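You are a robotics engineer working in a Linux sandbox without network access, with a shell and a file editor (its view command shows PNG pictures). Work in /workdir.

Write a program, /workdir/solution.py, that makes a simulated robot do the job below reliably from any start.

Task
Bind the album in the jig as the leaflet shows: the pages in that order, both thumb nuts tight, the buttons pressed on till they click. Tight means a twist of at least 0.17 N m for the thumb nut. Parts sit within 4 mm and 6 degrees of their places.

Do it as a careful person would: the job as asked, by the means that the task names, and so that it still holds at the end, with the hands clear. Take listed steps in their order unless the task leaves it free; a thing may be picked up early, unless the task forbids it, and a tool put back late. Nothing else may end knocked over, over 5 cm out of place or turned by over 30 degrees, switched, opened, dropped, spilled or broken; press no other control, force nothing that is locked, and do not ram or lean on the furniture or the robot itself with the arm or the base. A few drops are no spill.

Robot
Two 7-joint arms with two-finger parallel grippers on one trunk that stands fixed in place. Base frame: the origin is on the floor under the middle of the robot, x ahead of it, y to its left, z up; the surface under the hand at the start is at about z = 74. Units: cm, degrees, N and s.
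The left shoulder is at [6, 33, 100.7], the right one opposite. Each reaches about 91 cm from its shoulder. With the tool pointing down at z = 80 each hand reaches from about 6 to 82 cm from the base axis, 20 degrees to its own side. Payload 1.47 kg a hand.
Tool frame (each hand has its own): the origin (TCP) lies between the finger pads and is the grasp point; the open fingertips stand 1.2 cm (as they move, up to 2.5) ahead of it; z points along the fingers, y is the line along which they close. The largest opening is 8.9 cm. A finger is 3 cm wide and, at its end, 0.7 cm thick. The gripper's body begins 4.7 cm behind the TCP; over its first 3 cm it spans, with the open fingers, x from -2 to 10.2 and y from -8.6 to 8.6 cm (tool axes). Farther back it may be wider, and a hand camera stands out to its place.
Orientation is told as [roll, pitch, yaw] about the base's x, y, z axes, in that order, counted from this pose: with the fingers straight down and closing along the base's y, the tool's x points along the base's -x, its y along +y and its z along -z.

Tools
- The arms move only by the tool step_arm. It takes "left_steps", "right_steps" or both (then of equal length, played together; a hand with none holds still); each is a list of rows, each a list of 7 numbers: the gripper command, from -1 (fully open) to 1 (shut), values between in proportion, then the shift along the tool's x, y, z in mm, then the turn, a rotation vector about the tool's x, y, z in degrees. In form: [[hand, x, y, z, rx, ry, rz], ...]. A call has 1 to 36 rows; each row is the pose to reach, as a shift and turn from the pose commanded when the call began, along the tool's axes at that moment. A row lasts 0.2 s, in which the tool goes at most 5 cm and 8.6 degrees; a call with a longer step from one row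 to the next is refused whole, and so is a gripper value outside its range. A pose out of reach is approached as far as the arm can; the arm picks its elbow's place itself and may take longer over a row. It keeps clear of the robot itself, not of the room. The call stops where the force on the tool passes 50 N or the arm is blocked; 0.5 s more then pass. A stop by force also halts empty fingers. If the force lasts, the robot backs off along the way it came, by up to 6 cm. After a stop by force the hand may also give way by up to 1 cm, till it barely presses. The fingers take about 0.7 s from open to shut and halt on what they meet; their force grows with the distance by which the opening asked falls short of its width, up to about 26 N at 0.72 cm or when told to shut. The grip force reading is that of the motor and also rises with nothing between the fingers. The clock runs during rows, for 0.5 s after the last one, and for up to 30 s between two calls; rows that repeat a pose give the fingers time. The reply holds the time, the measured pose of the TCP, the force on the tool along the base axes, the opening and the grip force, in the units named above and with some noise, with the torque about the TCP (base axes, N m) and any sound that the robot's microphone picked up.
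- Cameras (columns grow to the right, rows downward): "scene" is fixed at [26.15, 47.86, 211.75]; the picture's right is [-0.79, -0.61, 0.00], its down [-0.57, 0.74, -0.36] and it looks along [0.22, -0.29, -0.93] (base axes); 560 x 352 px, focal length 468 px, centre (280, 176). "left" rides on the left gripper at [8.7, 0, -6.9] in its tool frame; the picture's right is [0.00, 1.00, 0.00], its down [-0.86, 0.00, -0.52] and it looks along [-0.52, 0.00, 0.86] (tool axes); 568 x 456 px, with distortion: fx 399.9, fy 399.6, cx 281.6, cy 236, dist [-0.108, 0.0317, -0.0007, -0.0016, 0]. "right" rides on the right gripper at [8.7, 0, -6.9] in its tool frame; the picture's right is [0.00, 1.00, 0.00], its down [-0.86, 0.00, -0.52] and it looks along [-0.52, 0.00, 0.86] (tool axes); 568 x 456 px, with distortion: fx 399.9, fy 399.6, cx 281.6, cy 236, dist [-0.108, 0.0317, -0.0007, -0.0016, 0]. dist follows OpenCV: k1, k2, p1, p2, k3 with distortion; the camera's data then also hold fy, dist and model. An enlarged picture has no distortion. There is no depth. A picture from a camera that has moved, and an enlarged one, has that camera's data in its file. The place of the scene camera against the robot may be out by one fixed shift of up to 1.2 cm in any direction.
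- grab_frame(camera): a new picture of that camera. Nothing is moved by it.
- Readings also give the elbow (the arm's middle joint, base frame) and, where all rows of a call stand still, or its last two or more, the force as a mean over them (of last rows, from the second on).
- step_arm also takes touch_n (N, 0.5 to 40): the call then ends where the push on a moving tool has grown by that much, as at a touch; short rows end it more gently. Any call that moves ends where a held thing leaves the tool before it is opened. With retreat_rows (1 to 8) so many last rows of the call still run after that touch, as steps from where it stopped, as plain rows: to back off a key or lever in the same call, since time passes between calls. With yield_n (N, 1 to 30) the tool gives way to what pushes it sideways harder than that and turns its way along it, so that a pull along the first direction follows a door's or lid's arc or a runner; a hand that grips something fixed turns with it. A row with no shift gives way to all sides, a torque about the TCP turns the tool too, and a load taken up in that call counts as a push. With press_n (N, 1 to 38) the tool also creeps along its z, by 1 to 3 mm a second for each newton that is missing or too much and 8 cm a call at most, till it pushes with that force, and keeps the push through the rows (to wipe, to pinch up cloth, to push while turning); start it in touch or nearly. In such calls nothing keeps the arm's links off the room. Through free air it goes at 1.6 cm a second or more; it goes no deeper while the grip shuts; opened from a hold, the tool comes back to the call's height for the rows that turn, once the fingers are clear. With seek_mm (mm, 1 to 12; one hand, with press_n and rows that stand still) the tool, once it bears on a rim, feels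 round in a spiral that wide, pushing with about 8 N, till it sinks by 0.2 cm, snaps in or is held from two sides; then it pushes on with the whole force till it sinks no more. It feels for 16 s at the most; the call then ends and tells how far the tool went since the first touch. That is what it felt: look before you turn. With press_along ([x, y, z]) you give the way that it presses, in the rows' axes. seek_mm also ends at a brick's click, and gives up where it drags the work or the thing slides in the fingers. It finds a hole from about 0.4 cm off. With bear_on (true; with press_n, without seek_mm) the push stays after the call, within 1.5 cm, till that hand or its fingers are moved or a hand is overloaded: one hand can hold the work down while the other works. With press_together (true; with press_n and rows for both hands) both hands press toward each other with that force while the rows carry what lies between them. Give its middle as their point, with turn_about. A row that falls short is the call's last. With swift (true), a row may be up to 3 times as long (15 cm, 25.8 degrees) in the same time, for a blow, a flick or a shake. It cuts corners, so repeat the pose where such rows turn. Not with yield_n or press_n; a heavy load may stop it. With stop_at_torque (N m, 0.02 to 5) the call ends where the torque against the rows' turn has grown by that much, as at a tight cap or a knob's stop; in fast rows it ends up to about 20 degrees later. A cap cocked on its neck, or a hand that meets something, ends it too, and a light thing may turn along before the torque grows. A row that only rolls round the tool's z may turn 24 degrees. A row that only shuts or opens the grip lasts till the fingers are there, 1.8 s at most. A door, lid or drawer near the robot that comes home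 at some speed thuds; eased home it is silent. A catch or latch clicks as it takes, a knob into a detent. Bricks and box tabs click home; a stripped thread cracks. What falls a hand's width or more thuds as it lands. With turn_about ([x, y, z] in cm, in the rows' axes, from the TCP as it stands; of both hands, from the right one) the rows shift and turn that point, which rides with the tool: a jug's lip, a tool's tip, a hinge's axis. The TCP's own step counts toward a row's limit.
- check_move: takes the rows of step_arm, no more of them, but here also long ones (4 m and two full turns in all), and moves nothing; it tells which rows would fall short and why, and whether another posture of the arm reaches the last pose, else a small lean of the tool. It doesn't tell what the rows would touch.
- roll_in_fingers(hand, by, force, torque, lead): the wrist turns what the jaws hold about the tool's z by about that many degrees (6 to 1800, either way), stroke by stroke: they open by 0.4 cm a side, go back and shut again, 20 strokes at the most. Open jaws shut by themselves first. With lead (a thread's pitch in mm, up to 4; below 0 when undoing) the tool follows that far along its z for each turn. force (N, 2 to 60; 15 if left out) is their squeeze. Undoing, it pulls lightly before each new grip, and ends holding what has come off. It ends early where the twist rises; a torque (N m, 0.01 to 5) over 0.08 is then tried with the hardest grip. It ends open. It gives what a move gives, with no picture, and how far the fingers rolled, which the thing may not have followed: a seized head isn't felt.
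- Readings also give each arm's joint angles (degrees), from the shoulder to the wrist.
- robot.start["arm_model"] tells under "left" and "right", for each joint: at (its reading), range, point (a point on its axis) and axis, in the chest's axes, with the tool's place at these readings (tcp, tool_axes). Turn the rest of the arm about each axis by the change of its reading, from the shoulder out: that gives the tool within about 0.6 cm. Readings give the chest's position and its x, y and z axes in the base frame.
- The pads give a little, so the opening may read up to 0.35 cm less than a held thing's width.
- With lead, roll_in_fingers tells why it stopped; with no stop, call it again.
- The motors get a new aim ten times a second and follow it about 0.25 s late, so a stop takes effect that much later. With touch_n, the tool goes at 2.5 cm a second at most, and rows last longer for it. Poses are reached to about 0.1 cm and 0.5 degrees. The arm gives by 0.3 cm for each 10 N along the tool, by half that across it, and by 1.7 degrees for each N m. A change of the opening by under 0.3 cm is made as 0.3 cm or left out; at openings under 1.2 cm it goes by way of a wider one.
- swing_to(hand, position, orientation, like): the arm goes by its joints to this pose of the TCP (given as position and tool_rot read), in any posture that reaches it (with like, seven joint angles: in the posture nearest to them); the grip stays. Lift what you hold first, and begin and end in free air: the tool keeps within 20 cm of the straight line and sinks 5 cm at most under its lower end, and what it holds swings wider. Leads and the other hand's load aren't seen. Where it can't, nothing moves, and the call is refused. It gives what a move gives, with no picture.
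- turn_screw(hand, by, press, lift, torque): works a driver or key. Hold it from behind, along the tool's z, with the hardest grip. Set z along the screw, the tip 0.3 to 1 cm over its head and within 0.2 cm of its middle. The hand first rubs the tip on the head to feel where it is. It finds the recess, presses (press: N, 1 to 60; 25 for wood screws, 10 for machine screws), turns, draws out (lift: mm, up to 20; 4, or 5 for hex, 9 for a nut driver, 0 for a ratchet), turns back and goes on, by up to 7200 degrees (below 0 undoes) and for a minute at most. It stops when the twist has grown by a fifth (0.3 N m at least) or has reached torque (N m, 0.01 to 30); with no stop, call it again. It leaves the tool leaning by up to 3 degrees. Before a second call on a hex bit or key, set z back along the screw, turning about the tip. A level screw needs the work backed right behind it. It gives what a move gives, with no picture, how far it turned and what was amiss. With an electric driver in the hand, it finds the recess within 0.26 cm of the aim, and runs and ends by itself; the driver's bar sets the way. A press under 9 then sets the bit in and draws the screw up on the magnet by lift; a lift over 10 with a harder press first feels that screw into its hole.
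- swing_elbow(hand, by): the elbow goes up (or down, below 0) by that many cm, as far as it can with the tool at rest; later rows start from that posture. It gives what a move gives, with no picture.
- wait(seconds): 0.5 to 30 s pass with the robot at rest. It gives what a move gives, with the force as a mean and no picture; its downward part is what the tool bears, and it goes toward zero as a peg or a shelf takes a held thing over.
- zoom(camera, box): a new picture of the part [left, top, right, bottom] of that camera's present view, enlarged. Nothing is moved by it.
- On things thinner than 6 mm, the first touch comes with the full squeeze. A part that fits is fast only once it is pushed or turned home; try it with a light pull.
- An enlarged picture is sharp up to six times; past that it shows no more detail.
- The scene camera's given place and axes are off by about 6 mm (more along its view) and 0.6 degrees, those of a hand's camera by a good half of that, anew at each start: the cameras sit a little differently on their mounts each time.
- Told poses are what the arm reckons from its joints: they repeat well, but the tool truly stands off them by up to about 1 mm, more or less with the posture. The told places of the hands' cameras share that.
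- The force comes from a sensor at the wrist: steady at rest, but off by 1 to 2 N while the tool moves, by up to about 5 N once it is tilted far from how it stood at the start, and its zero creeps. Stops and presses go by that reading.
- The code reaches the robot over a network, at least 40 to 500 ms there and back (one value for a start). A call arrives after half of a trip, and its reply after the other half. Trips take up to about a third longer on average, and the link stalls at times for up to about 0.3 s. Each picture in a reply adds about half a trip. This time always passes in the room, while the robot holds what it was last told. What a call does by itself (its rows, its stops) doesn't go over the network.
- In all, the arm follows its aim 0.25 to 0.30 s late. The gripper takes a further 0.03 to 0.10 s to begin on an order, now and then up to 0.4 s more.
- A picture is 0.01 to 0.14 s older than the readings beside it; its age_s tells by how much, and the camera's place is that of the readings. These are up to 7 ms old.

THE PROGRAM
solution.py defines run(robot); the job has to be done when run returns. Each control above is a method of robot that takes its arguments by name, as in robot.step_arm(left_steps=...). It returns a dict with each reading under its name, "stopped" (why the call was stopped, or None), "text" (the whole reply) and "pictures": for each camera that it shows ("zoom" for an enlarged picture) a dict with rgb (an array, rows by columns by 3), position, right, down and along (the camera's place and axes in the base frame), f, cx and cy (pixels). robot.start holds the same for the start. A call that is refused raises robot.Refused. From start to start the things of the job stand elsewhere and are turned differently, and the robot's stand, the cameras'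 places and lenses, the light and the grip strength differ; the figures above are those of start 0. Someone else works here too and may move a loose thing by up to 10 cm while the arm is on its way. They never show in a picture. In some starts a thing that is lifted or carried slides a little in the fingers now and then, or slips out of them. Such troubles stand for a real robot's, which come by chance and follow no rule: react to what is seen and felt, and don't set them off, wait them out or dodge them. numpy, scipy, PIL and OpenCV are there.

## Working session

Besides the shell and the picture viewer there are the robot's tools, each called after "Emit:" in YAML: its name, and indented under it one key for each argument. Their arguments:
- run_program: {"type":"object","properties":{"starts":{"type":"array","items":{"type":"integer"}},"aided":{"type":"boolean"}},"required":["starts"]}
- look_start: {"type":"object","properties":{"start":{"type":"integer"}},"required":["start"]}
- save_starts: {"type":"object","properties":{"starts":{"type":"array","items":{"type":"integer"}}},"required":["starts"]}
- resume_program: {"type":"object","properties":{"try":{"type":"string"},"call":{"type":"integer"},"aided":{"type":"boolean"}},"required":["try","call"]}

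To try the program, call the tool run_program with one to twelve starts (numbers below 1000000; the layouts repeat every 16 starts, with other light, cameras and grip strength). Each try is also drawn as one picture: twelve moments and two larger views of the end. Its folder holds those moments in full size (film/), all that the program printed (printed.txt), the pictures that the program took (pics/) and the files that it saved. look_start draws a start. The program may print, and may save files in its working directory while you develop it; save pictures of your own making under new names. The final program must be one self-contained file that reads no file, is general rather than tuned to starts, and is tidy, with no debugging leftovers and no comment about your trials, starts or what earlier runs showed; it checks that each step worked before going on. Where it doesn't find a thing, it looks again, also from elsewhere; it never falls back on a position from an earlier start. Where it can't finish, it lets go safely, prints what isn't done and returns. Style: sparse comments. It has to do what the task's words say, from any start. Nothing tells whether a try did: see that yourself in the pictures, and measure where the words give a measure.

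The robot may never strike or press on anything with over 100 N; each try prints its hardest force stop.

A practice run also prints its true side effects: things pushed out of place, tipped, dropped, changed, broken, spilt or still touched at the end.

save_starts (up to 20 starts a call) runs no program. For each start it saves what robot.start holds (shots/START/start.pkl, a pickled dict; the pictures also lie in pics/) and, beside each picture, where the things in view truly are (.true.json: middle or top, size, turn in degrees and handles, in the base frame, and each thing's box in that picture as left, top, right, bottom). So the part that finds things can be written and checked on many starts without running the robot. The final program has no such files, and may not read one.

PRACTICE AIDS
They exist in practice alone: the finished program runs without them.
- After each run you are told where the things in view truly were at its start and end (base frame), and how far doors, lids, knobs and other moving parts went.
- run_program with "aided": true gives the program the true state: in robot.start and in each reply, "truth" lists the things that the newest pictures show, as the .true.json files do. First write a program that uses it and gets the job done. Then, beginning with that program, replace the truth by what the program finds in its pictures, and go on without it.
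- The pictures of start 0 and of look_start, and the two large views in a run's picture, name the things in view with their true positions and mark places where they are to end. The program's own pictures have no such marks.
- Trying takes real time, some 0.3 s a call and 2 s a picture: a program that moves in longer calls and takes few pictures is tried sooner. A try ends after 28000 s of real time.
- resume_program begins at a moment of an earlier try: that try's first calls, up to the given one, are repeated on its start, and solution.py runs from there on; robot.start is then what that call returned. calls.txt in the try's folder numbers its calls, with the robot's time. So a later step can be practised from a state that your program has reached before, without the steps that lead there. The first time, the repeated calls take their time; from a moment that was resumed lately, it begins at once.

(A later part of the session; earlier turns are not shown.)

```bash
cd /workdir && ls && wc -l src/*.py && cat build.sh && cat src/a_head.py
```

```text
base.py
build.sh
data
exp.py
geo.py
pics
runs
shots
solution.py
src
src_old1
src_old2
src_old3
src_old4
start0
tmp
   89 src/a_head.py
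  494 src/b_vision.py
  197 src/c_arm.py
  586 src/d_task.py
  137 src/z_dev.py
 1503 total
#!/bin/sh
cd /workdir
if [ "$1" = final ]; then cat src/a_head.py src/b_vision.py src/c_arm.py src/d_task.py > solution.py
else cat src/a_head.py src/b_vision.py src/c_arm.py src/d_task.py $1 src/z_dev.py > solution.py; fi
python3 -c "import ast;ast.parse(open('/workdir/solution.py').read())" && wc -l solution.py
"""Binds the post-bound album in its jig. Lengths are in cm, angles in degrees, poses are 4 x 4."""
import re
from contextlib import suppress
from itertools import islice, product

import cv2
import numpy as np
from scipy import fft, ndimage
from scipy.optimize import least_squares
from scipy.spatial.transform import Rotation

DOWN = np.diag([-1.0, 1.0, -1.0, 1.0])


# Poses

def shift(x=0.0, y=0.0, z=0.0):
    T = np.eye(4)
    T[:3, 3] = x, y, z
    return T


def turn(x=0.0, y=0.0, z=0.0):
    T = np.eye(4)
    T[:3, :3] = cv2.Rodrigues(np.radians(np.array([x, y, z], float)))[0]
    return T


def flat(x, y, z, yaw=0.0):
    return shift(x, y, z) @ turn(z=yaw)


def pose(d):
    return shift(*d[:3]) @ turn(*d[3:])


def nudged(T, d):
    """T shifted by d[:3] and turned about its own origin by d[3:], both along the base axes."""
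    return shift(*(T[:3, 3] + d[:3])) @ turn(*d[3:]) @ shift(*-T[:3, 3]) @ T


def offset(A, B):
    """The d for which nudged(A, d) is B."""
    spin = Rotation.from_matrix(B[:3, :3] @ A[:3, :3].T).as_rotvec(degrees=True)
    return np.r_[B[:3, 3] - A[:3, 3], spin]


def apply(T, points):
    return np.asarray(points, float) @ T[:3, :3].T + T[:3, 3]


def inv(T):
    return np.linalg.inv(T)


def wrap(angle, period=360.0):
    return (angle + period / 2) % period - period / 2


def yaw_of(T):
    return np.degrees(np.arctan2(T[1, 0] - T[0, 1], T[0, 0] + T[1, 1]))


def tilt_of(T):
    return np.degrees(np.arccos(np.clip(T[2, 2], -1, 1)))


def lean_of(T):
    return offset(flat(0, 0, 0, yaw_of(T)), T)[3:]


def gap(A, B):
    return np.hypot(*(A[:2, 3] - B[:2, 3]))


def aimed_at(camera, z):
    return camera[:2, 3] + camera[:2, 2] * (z - camera[2, 3]) / camera[2, 2]


def crossing(eyes, points):
    """Where the rays from the eyes through the points pass closest."""
    rays = [(point - eye) / np.linalg.norm(point - eye) for eye, point in zip(eyes, points)]
    across = [np.eye(3) - np.outer(ray, ray) for ray in rays]
    return np.linalg.solve(sum(across), sum(A @ eye for A, eye in zip(across, eyes)))


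def fingertip(opening):
    """How far the fingertips stand ahead of the TCP."""
    return np.sqrt(5.25 ** 2 - (opening / 2 - 1) ** 2) - 2.72
```

```bash
cd /workdir && cat src/b_vision.py | head -420
```

```text
# The kit. Each part's origin is the middle of its underside; a sheet's spine lies towards its -x.

TRAY, STAND, JIG_PLATE = 0.6, 1.2, 0.8
BLOCK, DISC, HUB = 0.7, 0.9, 0.675
POST_X, POST_Y, POST_TOP, POST_RADIUS, THREAD = -5.9, 3.0, 6.4, 0.25, 1.3
STUD_X = 4.5
PITCH, TWIST = 1.0, 0.25


def segment(a, b, pitch=0.25):
    a, b = np.array(a, float), np.array(b, float)
    length = np.linalg.norm(b - a)
    n = max(1, int(length / pitch))
    points = a + np.outer((np.arange(n) + 0.5) / n, b - a)
    return np.hstack([points, np.tile((b - a) / length, (n, 1))])


def arc(x, y, z, radius, middle=0.0, sweep=360.0, pitch=0.15):
    n = max(3, int(np.radians(sweep) * radius / pitch))
    a = np.radians(middle + sweep * ((np.arange(n) + 0.5) / n - 0.5))
    c, s = np.cos(a), np.sin(a)
    return np.column_stack([x + radius * c, y + radius * s, np.full(n, z), -s, c, np.zeros(n)])


def box(x0, x1, y0, y1, z0, z1, eye):
    """Edges of the top, and the foot of each side that the eye sees clearly."""
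    corners = np.array([[x0, y0], [x1, y0], [x1, y1], [x0, y1]])
    edges = []
    for a, b in zip(corners, np.roll(corners, -1, 0)):
        edges.append(segment([*a, z1], [*b, z1]))
        outward = np.array([b[1] - a[1], a[0] - b[0]]) / np.linalg.norm(b - a)
        if eye is not None and (eye[:2] - a) @ outward > 0.08 * (eye[2] - z1):
            edges.append(segment([*a, z0], [*b, z0]))
    return edges


def drum(x, y, radius, z0, z1, eye, pitch=0.15):
    """The outline that an upright cylinder adds to its top: two flanks and the near foot."""
    if eye is None or np.hypot(eye[0] - x, eye[1] - y) < radius + 0.05 * eye[2]:
        return []
    facing = np.degrees(np.arctan2(eye[1] - y, eye[0] - x))
    half = np.degrees(np.arccos(radius / np.hypot(eye[0] - x, eye[1] - y)))
    flanks = [(x + radius * np.cos(a), y + radius * np.sin(a)) for a in np.radians([facing - half, facing + half])]
    return [arc(x, y, z0, radius, facing, 2 * half, pitch)] + [segment([*p, z0], [*p, z1], pitch) for p in flanks]


class Part:
    """A kind of part: its edges as seen from an eye (rows of point and direction), its colour and its grip."""
    period, cell = 360.0, 0.2
    levels, most_lean = (STAND, TRAY, 0.0), 18
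    width, grip_x, slides, play, sure = 0.0, 0.0, (0.0,), 1.0, 0.8

    def __init__(self, name, hue=None):
        self.name, self.hue = name, hue
        self.proper, self.postures = self, [self]

    def twins(self, T):
        """The poses in which the part looks the same as in T."""
        return [T @ turn(z=yaw) for yaw in np.arange(0, 360, self.period or 15)]

    def centred(self, view, T):
        return T

    def lowest(self, T):
        return apply(T, self.edges()[:, :3] * [1, 1, 0])[:, 2].min()

    def grasp(self, lean=np.eye(4)):
        """The tool's pose in the part's frame."""
        return shift(self.grip_x, 0, self.grip_z) @ lean @ shift(z=fingertip(self.width - 0.2)) @ DOWN


class Sheet(Part):
    radius, levels, play, most_lean = 8.5, (TRAY, 0.0), 1.8, 3
    patch = np.array([[x, y, 0.3] for x in np.arange(-4.2, 6.6, 0.5) for y in (-4.2, -3.9, 3.9, 4.2)])
    spine = np.array([[x, y, 0.3] for x in (-6.6, -6.0, -5.2) for y in np.arange(-2.0, 2.1, 0.5)])

    def __init__(self, name, hue, thickness, block=(1.8, 2.1, 3.3), holes=True):
        super().__init__(name, hue)
        self.thickness, self.block, self.holes = thickness, block, holes
        self.height = thickness + BLOCK
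        self.width, self.grip_x, self.grip_z = 2 * block[2], min(0.4, block[0]), thickness + 0.12

    def edges(self, eye=None):
        t, (x, dx, dy) = self.thickness, self.block
        edges = box(-7, 7, -4.7, 4.7, 0, t, eye) + box(x - dx, x + dx, -dy, dy, t, t + BLOCK, eye)
        edges.append(segment([-4.7, -4.7, t], [-4.7, 4.7, t], 0.15))
        if self.holes and eye is not None:
            edges += [arc(POST_X, y, t, 0.325) for y in (-POST_Y, POST_Y)]
        return np.vstack(edges)

    def looks_right(self, view, T):
        hue, saturation, value = view.colour(apply(T, self.patch))
        spine = view.colour(apply(T, self.spine))
        nearest = min(SHEETS, key=lambda sheet: abs(wrap(sheet.hue - hue)))
        return nearest is self and saturation > 0.3 and not spine[1] * spine[2] > 0.65 * saturation * value


class Spacer(Part):
    radius, height, thickness, period = 4.8, 0.7, 0.7, 180.0
    width, grip_z, slides, most_lean = 1.8, 0.12, (0.0, 2.2, 4.4), 9
    patch = np.array([[x, y, 0.7] for x in np.arange(-2.2, 2.3, 0.4) for y in (-0.5, 0, 0.5)])

    def edges(self, eye=None):
        holes = [arc(x, 0, 0.7, 0.33, pitch=0.1) for x in (-POST_Y, POST_Y)]
        return np.vstack(box(-4.7, 4.7, -0.9, 0.9, 0, 0.7, eye) + holes)

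    def looks_right(self, view, T):
        _, saturation, value = view.colour(apply(T, self.patch))
        holes = [view.colour(apply(T, arc(x, 0, 0.7, 0.12)[:, :3]))[2] for x in (-POST_Y, POST_Y)]
        return saturation < 0.45 and np.fmin(*holes) < 0.8 * value


class Bore(Part):
    """The hole in the top of a nut."""
    radius, period = 0.275, 0.0

    def edges(self, eye=None):
        return arc(0, 0, Nut.height, self.radius, pitch=0.04)


class Round(Part):
    """A small round part. Once fallen it may lie upside down or stand on its rim."""
    period, cell, sure = 0.0, 0.1, 0.65

    def __init__(self, name, hue):
        super().__init__(name, hue)
        self.postures += [Upturned(self), OnEdge(self)]

    def face(self, view, T):
        """Whether the upper face has the right colour, and whether it has a hole."""
        ring, hole = (view.colour(apply(T, arc(0, 0, self.height, r, pitch=0.08)[:, :3])) for r in (0.55, 0.1))
        return self.coloured(*ring), hole[2] < 0.8 * ring[2], hole[1] < 0.85 * ring[1]


class Nut(Round):
    radius, height = 1.212, 1.3
    width, grip_z, levels = 2.45, 0.45, (TRAY, 0.0)

    def edges(self, eye=None):
        top = [arc(0, 0, 1.3, self.radius), arc(0, 0, 1.3, Bore.radius, pitch=0.08)]
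        return np.vstack(top + drum(0, 0, self.radius, 1.3 - DISC, 1.3, eye))

    def centred(self, view, T):
        return (candidates(view, Bore('bore'), [T], 0.75, 0.05, 1) or [T])[0]

    def coloured(self, hue, saturation, value):
        return abs(wrap(hue - self.hue)) < 28 and max(saturation, value - 0.2) > 0.55

    def looks_right(self, view, T):
        coloured, dark, dull = self.face(view, T)
        return coloured and (dark or dull)


class Button(Round):
    radius, height = 0.965, DISC
    width, grip_z = 1.95, 0.25

    def edges(self, eye=None):
        if eye is None:
            return arc(0, 0, 0.6, self.radius, pitch=0.1)
        facing = np.degrees(np.arctan2(eye[1], eye[0]))
        top = [arc(0, 0, 0.85, self.radius, facing + 180, 180, 0.1), arc(0, 0, 0.88, 0.62, pitch=0.25)]
        near = drum(0, 0, self.radius, 0, 0.85, eye, 0.1) or [arc(0, 0, 0.85, self.radius, facing, 180, 0.1)]
        return np.vstack(top + near)

    def coloured(self, hue, saturation, _):
        spread, least = (11, 0.6) if self.hue == 22 else (28, 0.15)
        return abs(wrap(hue - self.hue)) < spread and saturation > least

    def looks_right(self, view, T):
        coloured, dark, _ = self.face(view, T)
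        return coloured and not dark


class Upturned(Part):
    period, cell, sure = 0.0, 0.1, 0.65
    grip_z, levels = 0.25, (TRAY, 0.0)

    def __init__(self, part):
        super().__init__(part.name)
        self.proper, self.radius, self.height, self.width = part, part.radius, part.height, part.width

    def edges(self, eye=None):
        top = [arc(0, 0, DISC, self.radius), arc(0, 0, self.height, 0.26, pitch=0.08)]
        hub = drum(0, 0, HUB, DISC, self.height, eye) if self.height > DISC else []
        return np.vstack(top + drum(0, 0, self.radius, 0, DISC, eye) + hub)

    def centred(self, view, T):
        return self.proper.centred(view, T)

    def looks_right(self, view, T):
        coloured, dark, dull = self.proper.face(view, T)
        return coloured and (dark or dull)


class OnEdge(Part):
    """Its axis lies along x."""
    period, cell, sure, levels = 180.0, 0.1, 0.65, (TRAY, 0.0)

    def __init__(self, part):
        super().__init__(part.name)
        self.proper, self.radius, self.width = part, part.radius + 0.15, part.width
        self.height, self.grip_z = 2 * part.radius, part.radius - 0.5

    def edges(self, eye=None):
        r, side = self.proper.radius, -1 if eye is not None and eye[0] < 0 else 1
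        T = shift(-side * DISC / 2, 0, r) @ turn(y=90 * side)
        at = apply(inv(T), [0, 0, 30] if eye is None else eye)
        face = arc(0, 0, DISC, r, np.degrees(np.arctan2(at[1], at[0])), 360 if at[2] > 3 else 180)
        edges = np.vstack(drum(0, 0, r, 0, DISC, at) + [face])
        points = apply(T, edges[:, :3])
        if eye is None:
            points[:, 2] = np.round(points[:, 2] / 0.3) * 0.3
        return np.hstack([points, edges[:, 3:] @ T[:3, :3].T])

    def looks_right(self, view, T):
        crown = [[x, y, self.height - 0.1] for x in (-0.2, 0, 0.2) for y in np.arange(-0.6, 0.7, 0.2)]
        return self.proper.coloured(*view.colour(apply(T, crown)))


class Jig(Part):
    radius, height, period, levels, sure = 11.5, 1.5, 180.0, (0.0,), 0.55

    def edges(self, eye=None):
        edges = box(-9.2, 9.2, -6.9, 6.9, 0, 0.7, eye)
        for sx in (-1, 1):
            for sy in (-1, 1):
                for xs, ys in (((7.29, 7.9), (2.9, 5.62)), ((5.1, 7.1), (5.0, 5.62))):
                    edges += box(*sorted(sx * x for x in xs), *sorted(sy * y for y in ys), 0.8, 1.47, None)
        return np.vstack(edges)

    def looks_right(self, view, T):
        corners = [[x * sx, y * sy, 1.45] for x, y in ((5.8, 5.35), (6.6, 5.35), (7.65, 4.6), (7.65, 3.6))
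                   for sx in (-1, 1) for sy in (-1, 1)]
        hue, saturation, _ = view.colour(apply(T, corners))
        return abs(wrap(hue - self.hue)) < 25 and saturation > 0.35


class Posts(Part):
    """The stretch of the posts that stands out of the stack, in the back cover's frame."""

    def __init__(self, foot, sides=(-1, 1)):
        super().__init__('posts', 42)
        self.foot, self.sides = min(foot, POST_TOP - 0.2), sides

    def edges(self, eye):
        edges = []
        for y in np.array(self.sides) * POST_Y:
            facing = np.degrees(np.arctan2(eye[1] - y, eye[0] - POST_X))
            edges += drum(POST_X, y, POST_RADIUS, max(self.foot, POST_TOP - 3.5), POST_TOP - 0.1, eye, 0.1)[1:]
            edges.append(arc(POST_X, y, POST_TOP - 0.1, POST_RADIUS, facing + 180, 180, 0.04))
            edges.append(arc(POST_X, y, POST_TOP, 0.155, pitch=0.04))
        return np.vstack(edges)


BACK = Sheet('brown back cover', 22, 0.4, holes=False)
FRONT = Sheet('purple front cover', 285, 0.4, block=(-0.8, 1.9, 3.0))
PAGES = [Sheet(colour + ' page', hue, 0.25) for colour, hue in (('yellow', 48), ('teal', 178), ('red', 357), ('blue', 212))]
SHEETS = [BACK] + PAGES + [FRONT]
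SPACER, NUT, JIG = Spacer('spacer strip'), Nut('thumb nut', 42), Jig('jig', 42)
BUTTONS = [Button(colour + ' button', hue) for colour, hue in (('orange', 22), ('green', 112), ('pink', 342))]


# Seeing

def vivid(change):
    """A colour change with its hue part doubled, so that shadows count for less."""
    return 2 * change - change.mean(-1, keepdims=True)


def edge_field(rgb):
    """Edge directions as doubled angles; the length is near 1 on a clean edge and 0 on a plain face."""
    image = np.log(cv2.GaussianBlur(rgb, (0, 0), 0.8) + 30)
    gx, gy = (vivid(cv2.Sobel(image, cv2.CV_32F, dx, 1 - dx, scale=1 / 8)) for dx in (1, 0))
    xx, yy, xy = ((a * b).sum(2) for a, b in ((gx, gx), (gy, gy), (gx, gy)))
    return (xx - yy + 2j * xy) / (xx + yy + 0.04 ** 2)


class View:
    """A hand camera's picture with the camera's pose and a mask of what the fingers leave free."""

    def __init__(self, picture, tool, mount, opening):
        self.rgb = picture['rgb'].astype(np.float32)
        self.tool, self.camera = tool, tool @ mount
        self.focal = np.array([picture['f'], picture.get('fy', picture['f'])])
        self.middle = np.array([picture['cx'], picture['cy']])
        self.dist = picture.get('dist', np.zeros(5))
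        self.matches, self.blurred = {}, {0: self.rgb}
        self.free = np.ones(self.rgb.shape[:2], np.uint8)
        self.free[[0, 1, -2, -1]] = self.free[:, [0, 1, -2, -1]] = 0
        tip, y = fingertip(opening), opening / 2
        finger = [[x, y + dy, tip + dz] for x in (-1.8, 1.8) for dy, dz in ((-0.15, 0.1), (1.0, 0.1), (-0.15, -4), (2.2, -4))]
        for side in (-1, 1):
            self.hide(apply(tool, np.array(finger) * [1, side, 1]))

    def hide(self, points, margin=0):
        outline = cv2.convexHull(self.project(points).astype(np.int32))
        cv2.fillConvexPoly(self.free, outline, 0)
        if margin:
            cv2.polylines(self.free, [outline], True, 0, 2 * margin)

    def project(self, points):
        q = (points - self.camera[:3, 3]) @ self.camera[:3, :3]
        x, y = (np.clip(q[..., k] / np.maximum(q[..., 2], 0.1), -1.5, 1.5) for k in (0, 1))
        k1, k2, p1, p2, k3 = self.dist
        r = x * x + y * y
        a = 1 + r * (k1 + r * (k2 + r * k3))
        u, v = x * a + 2 * p1 * x * y + p2 * (r + 2 * x * x), y * a + p1 * (r + 2 * y * y) + 2 * p2 * x * y
        return np.stack([u, v], -1) * self.focal + self.middle

    def sample(self, image, pixels):
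        maps = pixels.reshape(len(pixels), -1, 2).astype(np.float32)
        return cv2.remap(image, maps, None, cv2.INTER_LINEAR).reshape(pixels.shape[:-1] + image.shape[2:])

    def colour(self, points):
        """Hue, saturation and value of the median colour at these points; nan where none is in sight."""
        pixels = self.project(points)
        seen = self.sample(self.free, pixels) > 0
        if not seen.any():
            return np.full(3, np.nan)
        median = np.median(self.sample(self.rgb, pixels)[seen], 0) / 255
        return cv2.cvtColor(np.float32([[median]]), cv2.COLOR_RGB2HSV)[0, 0]

    def square_on(self, plane, steps):
        """The picture on a square grid in this plane (rows along y), and where it is valid."""
        pixels = self.project(apply(plane, np.stack([*np.meshgrid(steps, steps), np.zeros((len(steps),) * 2)], -1)))
        scale = (steps[1] - steps[0]) * self.focal[0] / (self.camera[2, 3] - plane[2, 3])
        blur = round(0.3 * scale, 1) if scale > 1.5 else 0
        if blur not in self.blurred:
            self.blurred[blur] = cv2.GaussianBlur(self.rgb, (0, 0), blur)
        return self.sample(self.blurred[blur], pixels), cv2.erode(self.sample(self.free, pixels), np.ones((5, 5), np.uint8))

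    def project_edges(self, edges, T):
        points = apply(T, edges[:, :3])
        pixels = self.project(points)
        along = self.project(points + 0.01 * edges[:, 3:] @ T[:3, :3].T) - pixels
        along /= np.linalg.norm(along, axis=1, keepdims=True) + 1e-9
        return pixels, along, along[:, ::-1] * [1, -1]

    def slopes(self, pixels, across, along, steps):
        """Relative colour change across each edge, at these distances from it."""
        grid = (pixels[:, None, None] + across[:, None, None] * steps[:, None, None]
                + along[:, None, None] * np.array([-1.2, 0, 1.2])[:, None])
        a, b = (self.sample(self.rgb, grid + s * across[:, None, None]).mean(2) for s in (-0.8, 0.8))
        free = self.sample(self.free, grid).min(2)
        return free * np.linalg.norm(vivid((a - b) / ((a + b).mean(1, keepdims=True) / 2 + 30)), axis=2)

    def eye(self, T):
        return apply(inv(T), self.camera[:3, 3])

    def in_sight(self, part, T):
        """Which of the part's edges nothing known hides."""
        return self.sample(self.free, self.project(apply(T, part.edges(self.eye(T))[:, :3]))) > 0

    def support(self, part, T, expected=0.55):
        """The share of the part's edges that the picture bears out. At least the expected share is counted."""
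        seen = self.in_sight(part, T)
        if not seen.any():
            return 0.0
        pixels, along, across = self.project_edges(part.edges(self.eye(T))[seen], T)
        steps = np.array([-0.5, 0.5])
        a, b = (self.slopes(pixels, p, q, steps).max(1) ** 2 for p, q in ((across, along), (along, across)))
        return float(np.mean((a - b) / (a + b + 0.06 ** 2)) * min(1, seen.mean() / expected))


def strongest(matches):
    """The match with the most support, which comes first in each."""
    return max(matches, key=lambda match: match[0], default=None)


def candidates(view, part, planes, radius, cell, count):
    """The poses in these planes, round their origins, at which the part's top edges match the picture best."""
    def template(yaw):
        spin, image = np.exp(1j * np.radians(yaw)), np.zeros((len(levels), n, n), np.complex64)
        p, t = np.rint((edges[:, 0] + 1j * edges[:, 1]) * spin / cell), (edges[:, 3] + 1j * edges[:, 4]) * spin
        np.add.at(image, (np.searchsorted(levels, edges[:, 2]), p.imag.astype(int), p.real.astype(int)), -t * t)
        return fft.fft2(image).conj()

    n = fft.next_fast_len(int(2 * (radius + part.radius) / cell) + 2)
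    steps = (np.arange(n) - n // 2) * cell
    edges, yaws = part.edges(), np.arange(0, max(part.period, 1), 3.0)
    levels = np.unique(edges[:, 2])
    templates = list(map(template, yaws)) if len(planes) > 1 else map(template, yaws)
    found = []
    for plane in planes:
        images = [view.square_on(plane @ shift(z=level), steps) for level in levels]
        spectra = fft.fft2(np.complex64([edge_field(image) * valid for image, valid in images]))
        scores = np.array([fft.ifft2((spectra * pattern).sum(0)).real.copy() for pattern in templates])
        best = scores.max(0) / len(edges) * (np.hypot(*np.meshgrid(steps, steps)) <= radius)
        peaks = np.argwhere((best == ndimage.maximum_filter(best, int(1.2 / cell) | 1)) & (best > 0.12))
        for i, j in sorted(map(tuple, peaks), key=lambda at: -best[at])[:count]:
            found.append((best[i, j], plane @ flat(steps[j], steps[i], 0, yaws[scores[:, i, j].argmax()])))
    return [T for _, T in sorted(found, key=lambda pair: -pair[0])]


def fit(view, part, T, freedom, reach=0.3):
    """Pulls the part's edges onto the picture's. freedom is the spread allowed about T, in the part's axes."""
    prior, freedom = T, np.maximum(freedom, 1e-4)
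    tiny = np.diag([0.01, 0.01, 0.01, 0.1, 0.1, 0.1])
    scale = view.focal[0] / np.linalg.norm(view.eye(T))
    steps = np.arange(-12, 12.1, 0.5)
    for widths in (np.linspace(np.clip(0.6 * reach * scale, 1.5, 5), 1.5, 8), [1.5, 1.3, 1.1, 1.0, 1.0], [0.9] * 6):
        edges = part.edges(view.eye(T))
        pixels, along, across = view.project_edges(edges, T)
        J = np.column_stack([((view.project(apply(T @ pose(d), edges[:, :3])) - pixels) * across).sum(1) / d.sum() for d in tiny])
        slope = view.slopes(pixels, across, along, steps) * (view.sample(view.free, pixels) > 0)[:, None]
        before, here, after = slope[:, :-2], slope[:, 1:-1], slope[:, 2:]
        peak = (here > before) & (here >= after) & (before * after > 0)
        places = steps[1:-1] + 0.25 * peak * (after - before) / (2 * here - before - after + 1e-9 + ~peak)
        strength = peak * here ** 2 / (here + 0.15)
        d, so_far = np.zeros(6), offset(np.eye(4), inv(prior) @ T)
        for width in widths:
            pull = strength * np.exp(-0.5 * ((places - (J @ d)[:, None]) / width) ** 2)
            share = pull / (pull.sum(1, keepdims=True) + 0.03)
            d = np.linalg.solve((J.T * share.sum(1)) @ J + np.diag(freedom ** -2.0),
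                                J.T @ (share * places).sum(1) - so_far / freedom ** 2)
        T = T @ pose(d)
    return T
```

```bash
cd /workdir && sed -n 420,500p src/b_vision.py && cat src/c_arm.py
```

```text
    return T


def best_fit(view, part, T, freedom, starts, least=0.3):
    """The support and pose of the best fit from several starts about T. Slipping out of sight is no gain."""
    expected = max(least, 0.9 * view.in_sight(part, T).mean())
    fits = [fit(view, part, fit(view, part, T @ start, freedom, 0.2), freedom, 0.1) for start in starts]
    return strongest((view.support(part, P, expected), P) for P in fits)


def settle(view, part, T):
    """The support and pose of a fit that leaves height and lean free."""
    for reach in (0.6, 0.4, 0.2):
        T = fit(view, part, T, [0.5, 0.5, 0.6, 6, 6, 3] if part.period else [0.3, 0.3, 0.4, 1, 1, 0], reach)
    return view.support(part, T, 0.4), T


def sight(view, part, T, table):
    """Refines a rough pose of a part that lies about. Gives how well the picture bears it out, and the pose."""
    def at_height(P, z):
        ray = apply(P, [0, 0, part.height]) - view.camera[:3, 3]
        return shift(*(ray * (z - P[2, 3]) / ray[2])) @ P

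    propped = T[2, 3] - table > 1.4 or (part.period and tilt_of(T) > 2)
    options = [settle(view, part, part.centred(view, T))] if propped else []
    spin = 3.0 if part.period else 0.0
    top = shift(z=part.height)
    T = rough = part.centred(view, flat(*apply(T, [0, 0, part.height]), yaw_of(T)) @ inv(top))
    for reach in (0.5, 0.3):
        T = fit(view, part, T, [0.5, 0.5, 0.6, 0, 0, spin], reach)
    level = table + min(part.levels, key=lambda z: abs(table + z - T[2, 3]))
    lying = fit(view, part, at_height(T, level), [0.3, 0.3, 0, 0, 0, spin])
    support = view.support(part, lying)
    options.append((support + 0.03, lying))
    if part.period:
        if support < 0.84 and max(support, view.support(part, T)) > 0.3:
            options.append(settle(view, part, T))
    elif part is NUT or support < 0.77:
        for a in np.radians(range(0, 360, 60)):
            start = at_height(rough @ top @ turn(22 * np.cos(a), 22 * np.sin(a)) @ inv(top), table + 0.45)
            leaning = fit(view, part, start, [0.3, 0.3, 0.2, 8, 8, 0], 0.15)
            if -0.2 < leaning[2, 3] - table < 1.8 and tilt_of(leaning) < 40:
                options.append((view.support(part, leaning), leaning))
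    return strongest(options)


def detect(view, part, radius, table):
    """The poses round the picture's middle at which it shows such a part, each with its support."""
    key = type(part), part.height, part.width, radius
    if key not in view.matches:
        plane = shift(*aimed_at(view.camera, table), table + np.mean(part.levels))
        rough = candidates(view, part, [plane], radius, part.cell, 9)
        view.matches[key] = [sight(view, part, T, table) for T in rough]
    return [(support, T) for support, T in view.matches[key] if support > part.sure and part.looks_right(view, T)]


def hunt(view, part, middle, table):
    """Like detect, for a fallen part: it may lie at any height and lean."""
    planes = [shift(*middle, table + z) for z in np.arange(0, 6.6, 0.6)]
    if part.radius > 3:
        leans = [turn(tilt * np.cos(a), tilt * np.sin(a)) for tilt in (12, 24, 36) for a in np.radians(range(0, 360, 720 // tilt))]
        planes += [shift(*middle, table + z) @ lean for lean in leans for z in np.arange(-1, 7.1, 1.0)]
    rough = candidates(view, part, planes, 8, 1.5 * part.cell, 4)
    likely = (T for T in rough if -0.8 < part.lowest(T) - table < 6 and part.looks_right(view, T))
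    found = [settle(view, part, T) for T in islice(likely, 25)]
    return [(support, T) for support, T in found if support > part.sure - 0.1 and part.looks_right(view, T)]


def distinct(found):
    """The poses, best first, without repeats."""
    poses = []
    for _, T in sorted(found, key=lambda pair: -pair[0]):
        if all(gap(T, P) > 1.7 for P in poses):
            poses.append(T)
    return poses


# Arms

LAG = 0.17


class Slipped(Exception):
    """The held part has left the fingers."""


class Blocked(Exception):
    """The hand did not get where it was sent."""


class Arm:
    def __init__(self, robot, side):
        self.robot, self.side = robot, side
        self.read(robot.start)
        self.aim = self.pose
        self.span = self.width
        self.opening = self.span
        self.held, self.hold = 0.0, None
        picture = robot.start['pictures'][side]
        camera = shift(*picture['position'])
        axes = np.array([picture['right'], picture['down'], picture['along']]).T
        camera[:3, :3] = Rotation.from_matrix(axes).as_matrix()
        self.mount = inv(self.pose) @ camera
        model = robot.start['arm_model'][side]
        points, tcp = np.array(model['point']), np.array(model['tcp'])
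        axis = np.array(model['tool_axes'])[2]
        self.shoulder = np.array(robot.start['chest position']) + points[0] @ np.array(robot.start['chest axes'])
        self.length = np.linalg.norm(points[3] - points[0]) + np.linalg.norm(points[4] - points[3])
        self.wrist = abs((tcp - points[4]) @ axis), np.linalg.norm(np.cross(tcp - points[4], axis))
        self.sense = np.sign(np.dot(model['axis'][6], -axis))

    def read(self, reply):
        rotation = np.eye(4)
        rotation[:3, :3] = Rotation.from_euler('xyz', reply[self.side + '_tool_rot'], degrees=True).as_matrix()
        self.pose = shift(*reply[self.side + '_position']) @ rotation @ DOWN
        self.width = reply[self.side + '_width']
        self.force = np.array(reply[self.side + '_ft_force'])
        self.joints = reply[self.side + '_joint angles']
        self.reply = reply
        return reply

    def slack(self, T):
        """How much of the arm's length is left over at this pose."""
        v = T[:3, 3] - self.wrist[0] * T[:3, 2] - self.shoulder
        along = v @ T[:3, 2]
        return self.length - np.hypot(along, np.linalg.norm(v - along * T[:3, 2]) - self.wrist[1])

    def bearing(self, T):
        return np.degrees(np.arctan2(T[1, 3] - self.shoulder[1], T[0, 3] - self.shoulder[0]))

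    def winding(self, T):
        """About the angle of the last joint at this pose."""
        return wrap(yaw_of(T @ DOWN) - self.bearing(T) - 180)

    def within_reach(self, T, slack=0.6):
        towards = turn(z=self.bearing(T))[:3, 0]
        for _ in range(200):
            if self.slack(T) >= slack:
                break
            T = shift(*(-0.2 * towards)) @ T
        return T

    def line(self, A, B, step, spin=None):
        a, b = A @ DOWN, B @ DOWN
        spin = wrap(yaw_of(b) - yaw_of(a)) if spin is None else spin
        d = B[:3, 3] - A[:3, 3]
        lean = lean_of(b) - lean_of(a)
        n = int(np.ceil(max(np.linalg.norm(d) / step, (abs(spin) + np.linalg.norm(lean)) / 8.0, 1) - 1e-6))
        return [shift(*(A[:3, 3] + d * k)) @ turn(*(lean_of(a) + lean * k)) @ turn(z=yaw_of(a) + spin * k) @ DOWN
                for k in np.arange(1, n + 1) / n]

    def spin_to(self, A, B):
        """The turn from A to B that keeps the last joint off its ends."""
        joint = self.sense * self.joints[6]
        now = joint + wrap(self.winding(A) - joint)
        short = wrap(self.winding(B) - now)
        if abs(now + short) < 190 and abs(short) < 45:
            return wrap(yaw_of(B @ DOWN) - yaw_of(A @ DOWN))
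        return self.winding(B) - now + self.bearing(B) - self.bearing(A)

    def can(self, T, rise=4.0):
        return self.slack(T) > 0.6 and self.slack(shift(z=rise) @ T) > 0.3 and abs(self.winding(T)) < 173

    def play(self, poses, **options):
        """Goes through the poses. True if nothing stopped the hand."""
        grip = float(np.clip(1 - 2 * self.opening / self.span, -1, 1))
        while poses:
            rows, poses = [], self.line(self.aim, poses[0], 4.4) + poses[1:]
            for T in poses[:36]:
                row = offset(np.eye(4), inv(self.aim) @ T)
                if rows and np.linalg.norm(row[3:]) > 165:
                    break
                rows.append([grip, *(10 * row[:3]), *row[3:]])
            reply = self.read(self.robot.step_arm(**{self.side + '_steps': np.array(rows).tolist()}, **options))
            self.track([self.aim] + poses[:len(rows)], 'press_n' in options)
            poses = poses[len(rows):]
            if self.width < self.held - 0.4:
                self.held = 0.0
                raise Slipped
            if reply['stopped']:
                return False
        return True

    def track(self, way, pressed):
        """Follows the commanded pose. The arm misses it mostly along its last step, so that part counts least."""
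        points = np.array([T[:3, 3] for T in way])
        row = len(way) - 1
        if self.reply['stopped']:
            row = max(1, np.linalg.norm(points - self.pose[:3, 3], axis=1).argmin())
        step = points[row] - points[row - 1]
        along = step / (np.linalg.norm(step) + 1e-9)
        miss = offset(way[row], self.pose)
        lengthwise = np.r_[along * (miss[:3] @ along), 0, 0, 0]
        if pressed or np.abs((miss - lengthwise)[:3]).max() > 0.3 or np.abs(miss[3:]).max() > 1.5:
            self.aim = self.pose
        elif self.reply['stopped']:
            self.aim = nudged(way[row], lengthwise)
        # A large miss right after a move is lag, and a small one at rest is friction: neither is corrected.
        elif (np.linalg.norm(step) > 0.1) == (np.linalg.norm(miss[:3]) < LAG):
            self.aim = nudged(way[row], 0.5 * miss - 0.3 * lengthwise)
        else:
            self.aim = way[row]

    def catch_up(self):
        if np.linalg.norm(self.aim[:3, 3] - self.pose[:3, 3]) > LAG:
            self.play([self.aim])

    def arrive(self, poses, **options):
        self.play(poses, **options)
        self.catch_up()
        if np.any(np.abs(offset(poses[-1], self.pose)) > [0.6, 0.6, 0.6, 3, 3, 3]):
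            raise Blocked('the %s arm was held up' % self.side)

    def sink(self, T, end, wary, touch=3.0):
        """Goes down over T to the height end above it or to a touch, slowly at the wary heights.
        Gives the height reached."""
        height, poses = self.aim[2, 3] - T[2, 3], []
        while height > end or not poses:
            height = max(end, height - (0.15 if any(-0.3 < height - z < 0.6 for z in wary) else 0.45))
            poses.append(shift(z=height) @ T)
        self.play(self.line(self.aim, poses[0], 0.5) + poses[1:], touch_n=touch)
        return self.pose[2, 3] - T[2, 3]

    def hover(self, T, height):
        """Comes to this height over T from straight above."""
        top = shift(z=height + 0.8) @ T
        self.arrive(self.line(self.aim, top, 1.2) + self.line(top, shift(z=height) @ T, 0.27))

    def rise(self, height):
        top = self.within_reach(shift(z=height) @ self.aim, 0.2)
        self.play(self.line(self.aim, top, 1.0 if self.held else 2.2))

    def set_opening(self, opening):
        self.opening, self.held = min(opening, self.span), 0.0
        self.play([self.aim])

    def travel(self, T, floor, **options):
        """Up, across and down to T. floor(pose) is the least height of the TCP on the way."""
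        way = [self.aim] + self.line(self.aim, T, 3.5, self.spin_to(self.aim, T))
        floors = ndimage.grey_dilation([floor(P) for P in way], structure=-2.5 * np.abs(np.arange(-3, 4)))
        way = [self.within_reach(shift(z=max(0, z - P[2, 3])) @ P, 0.3) for P, z in zip(way, floors)]
        self.arrive([P for A, B in zip([self.aim] + way, way + [T]) for P in self.line(A, B, 4.4)], **options)

    def swing(self, T):
        """Goes by the joints, if it can, into the posture with the elbow upright: left alone it drifts outwards."""
        like = [-np.sign(self.shoulder[1]) * self.bearing(T), 0, 0, 110, 0, 70, self.sense * self.winding(T)]
        angles = Rotation.from_matrix((T @ DOWN)[:3, :3]).as_euler('xyz', degrees=True)
        with suppress(self.robot.Refused):
            if abs(self.reply[self.side + '_elbow'][1] - self.shoulder[1]) > 7:
                self.read(self.robot.swing_elbow(hand=self.side, by=15))
        with suppress(self.robot.Refused):
            self.read(self.robot.swing_to(hand=self.side, position=T[:3, 3].tolist(), orientation=angles.tolist(),
                                          like=[float(angle) for angle in like]))
        self.aim = self.pose

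    def roll(self, by):
        """Screws down what is between the fingers. True once it is tight."""
        self.held = 0.0
        reply = self.read(self.robot.roll_in_fingers(hand=self.side, by=by, torque=TWIST, lead=PITCH))
        self.aim, self.opening = self.pose, self.width
        return 'torque' in (reply['stopped'] or '')

    def press(self, force):
        """Pushes down, and a little inwards because the arm gives outwards. True if something clicked."""
        way = -apply(turn(z=self.bearing(self.aim)), [0.3, 0, 1]) @ self.aim[:3, :3]
        self.play([self.aim] * 10, press_n=force, press_along=way.tolist())
        return bool(re.search('snap|click', str(self.reply.get('heard'))))

    def look(self):
        self.catch_up()
        picture = self.robot.grab_frame(camera=self.side)['pictures'][self.side]
        return View(picture, self.pose, self.mount, self.width)
```

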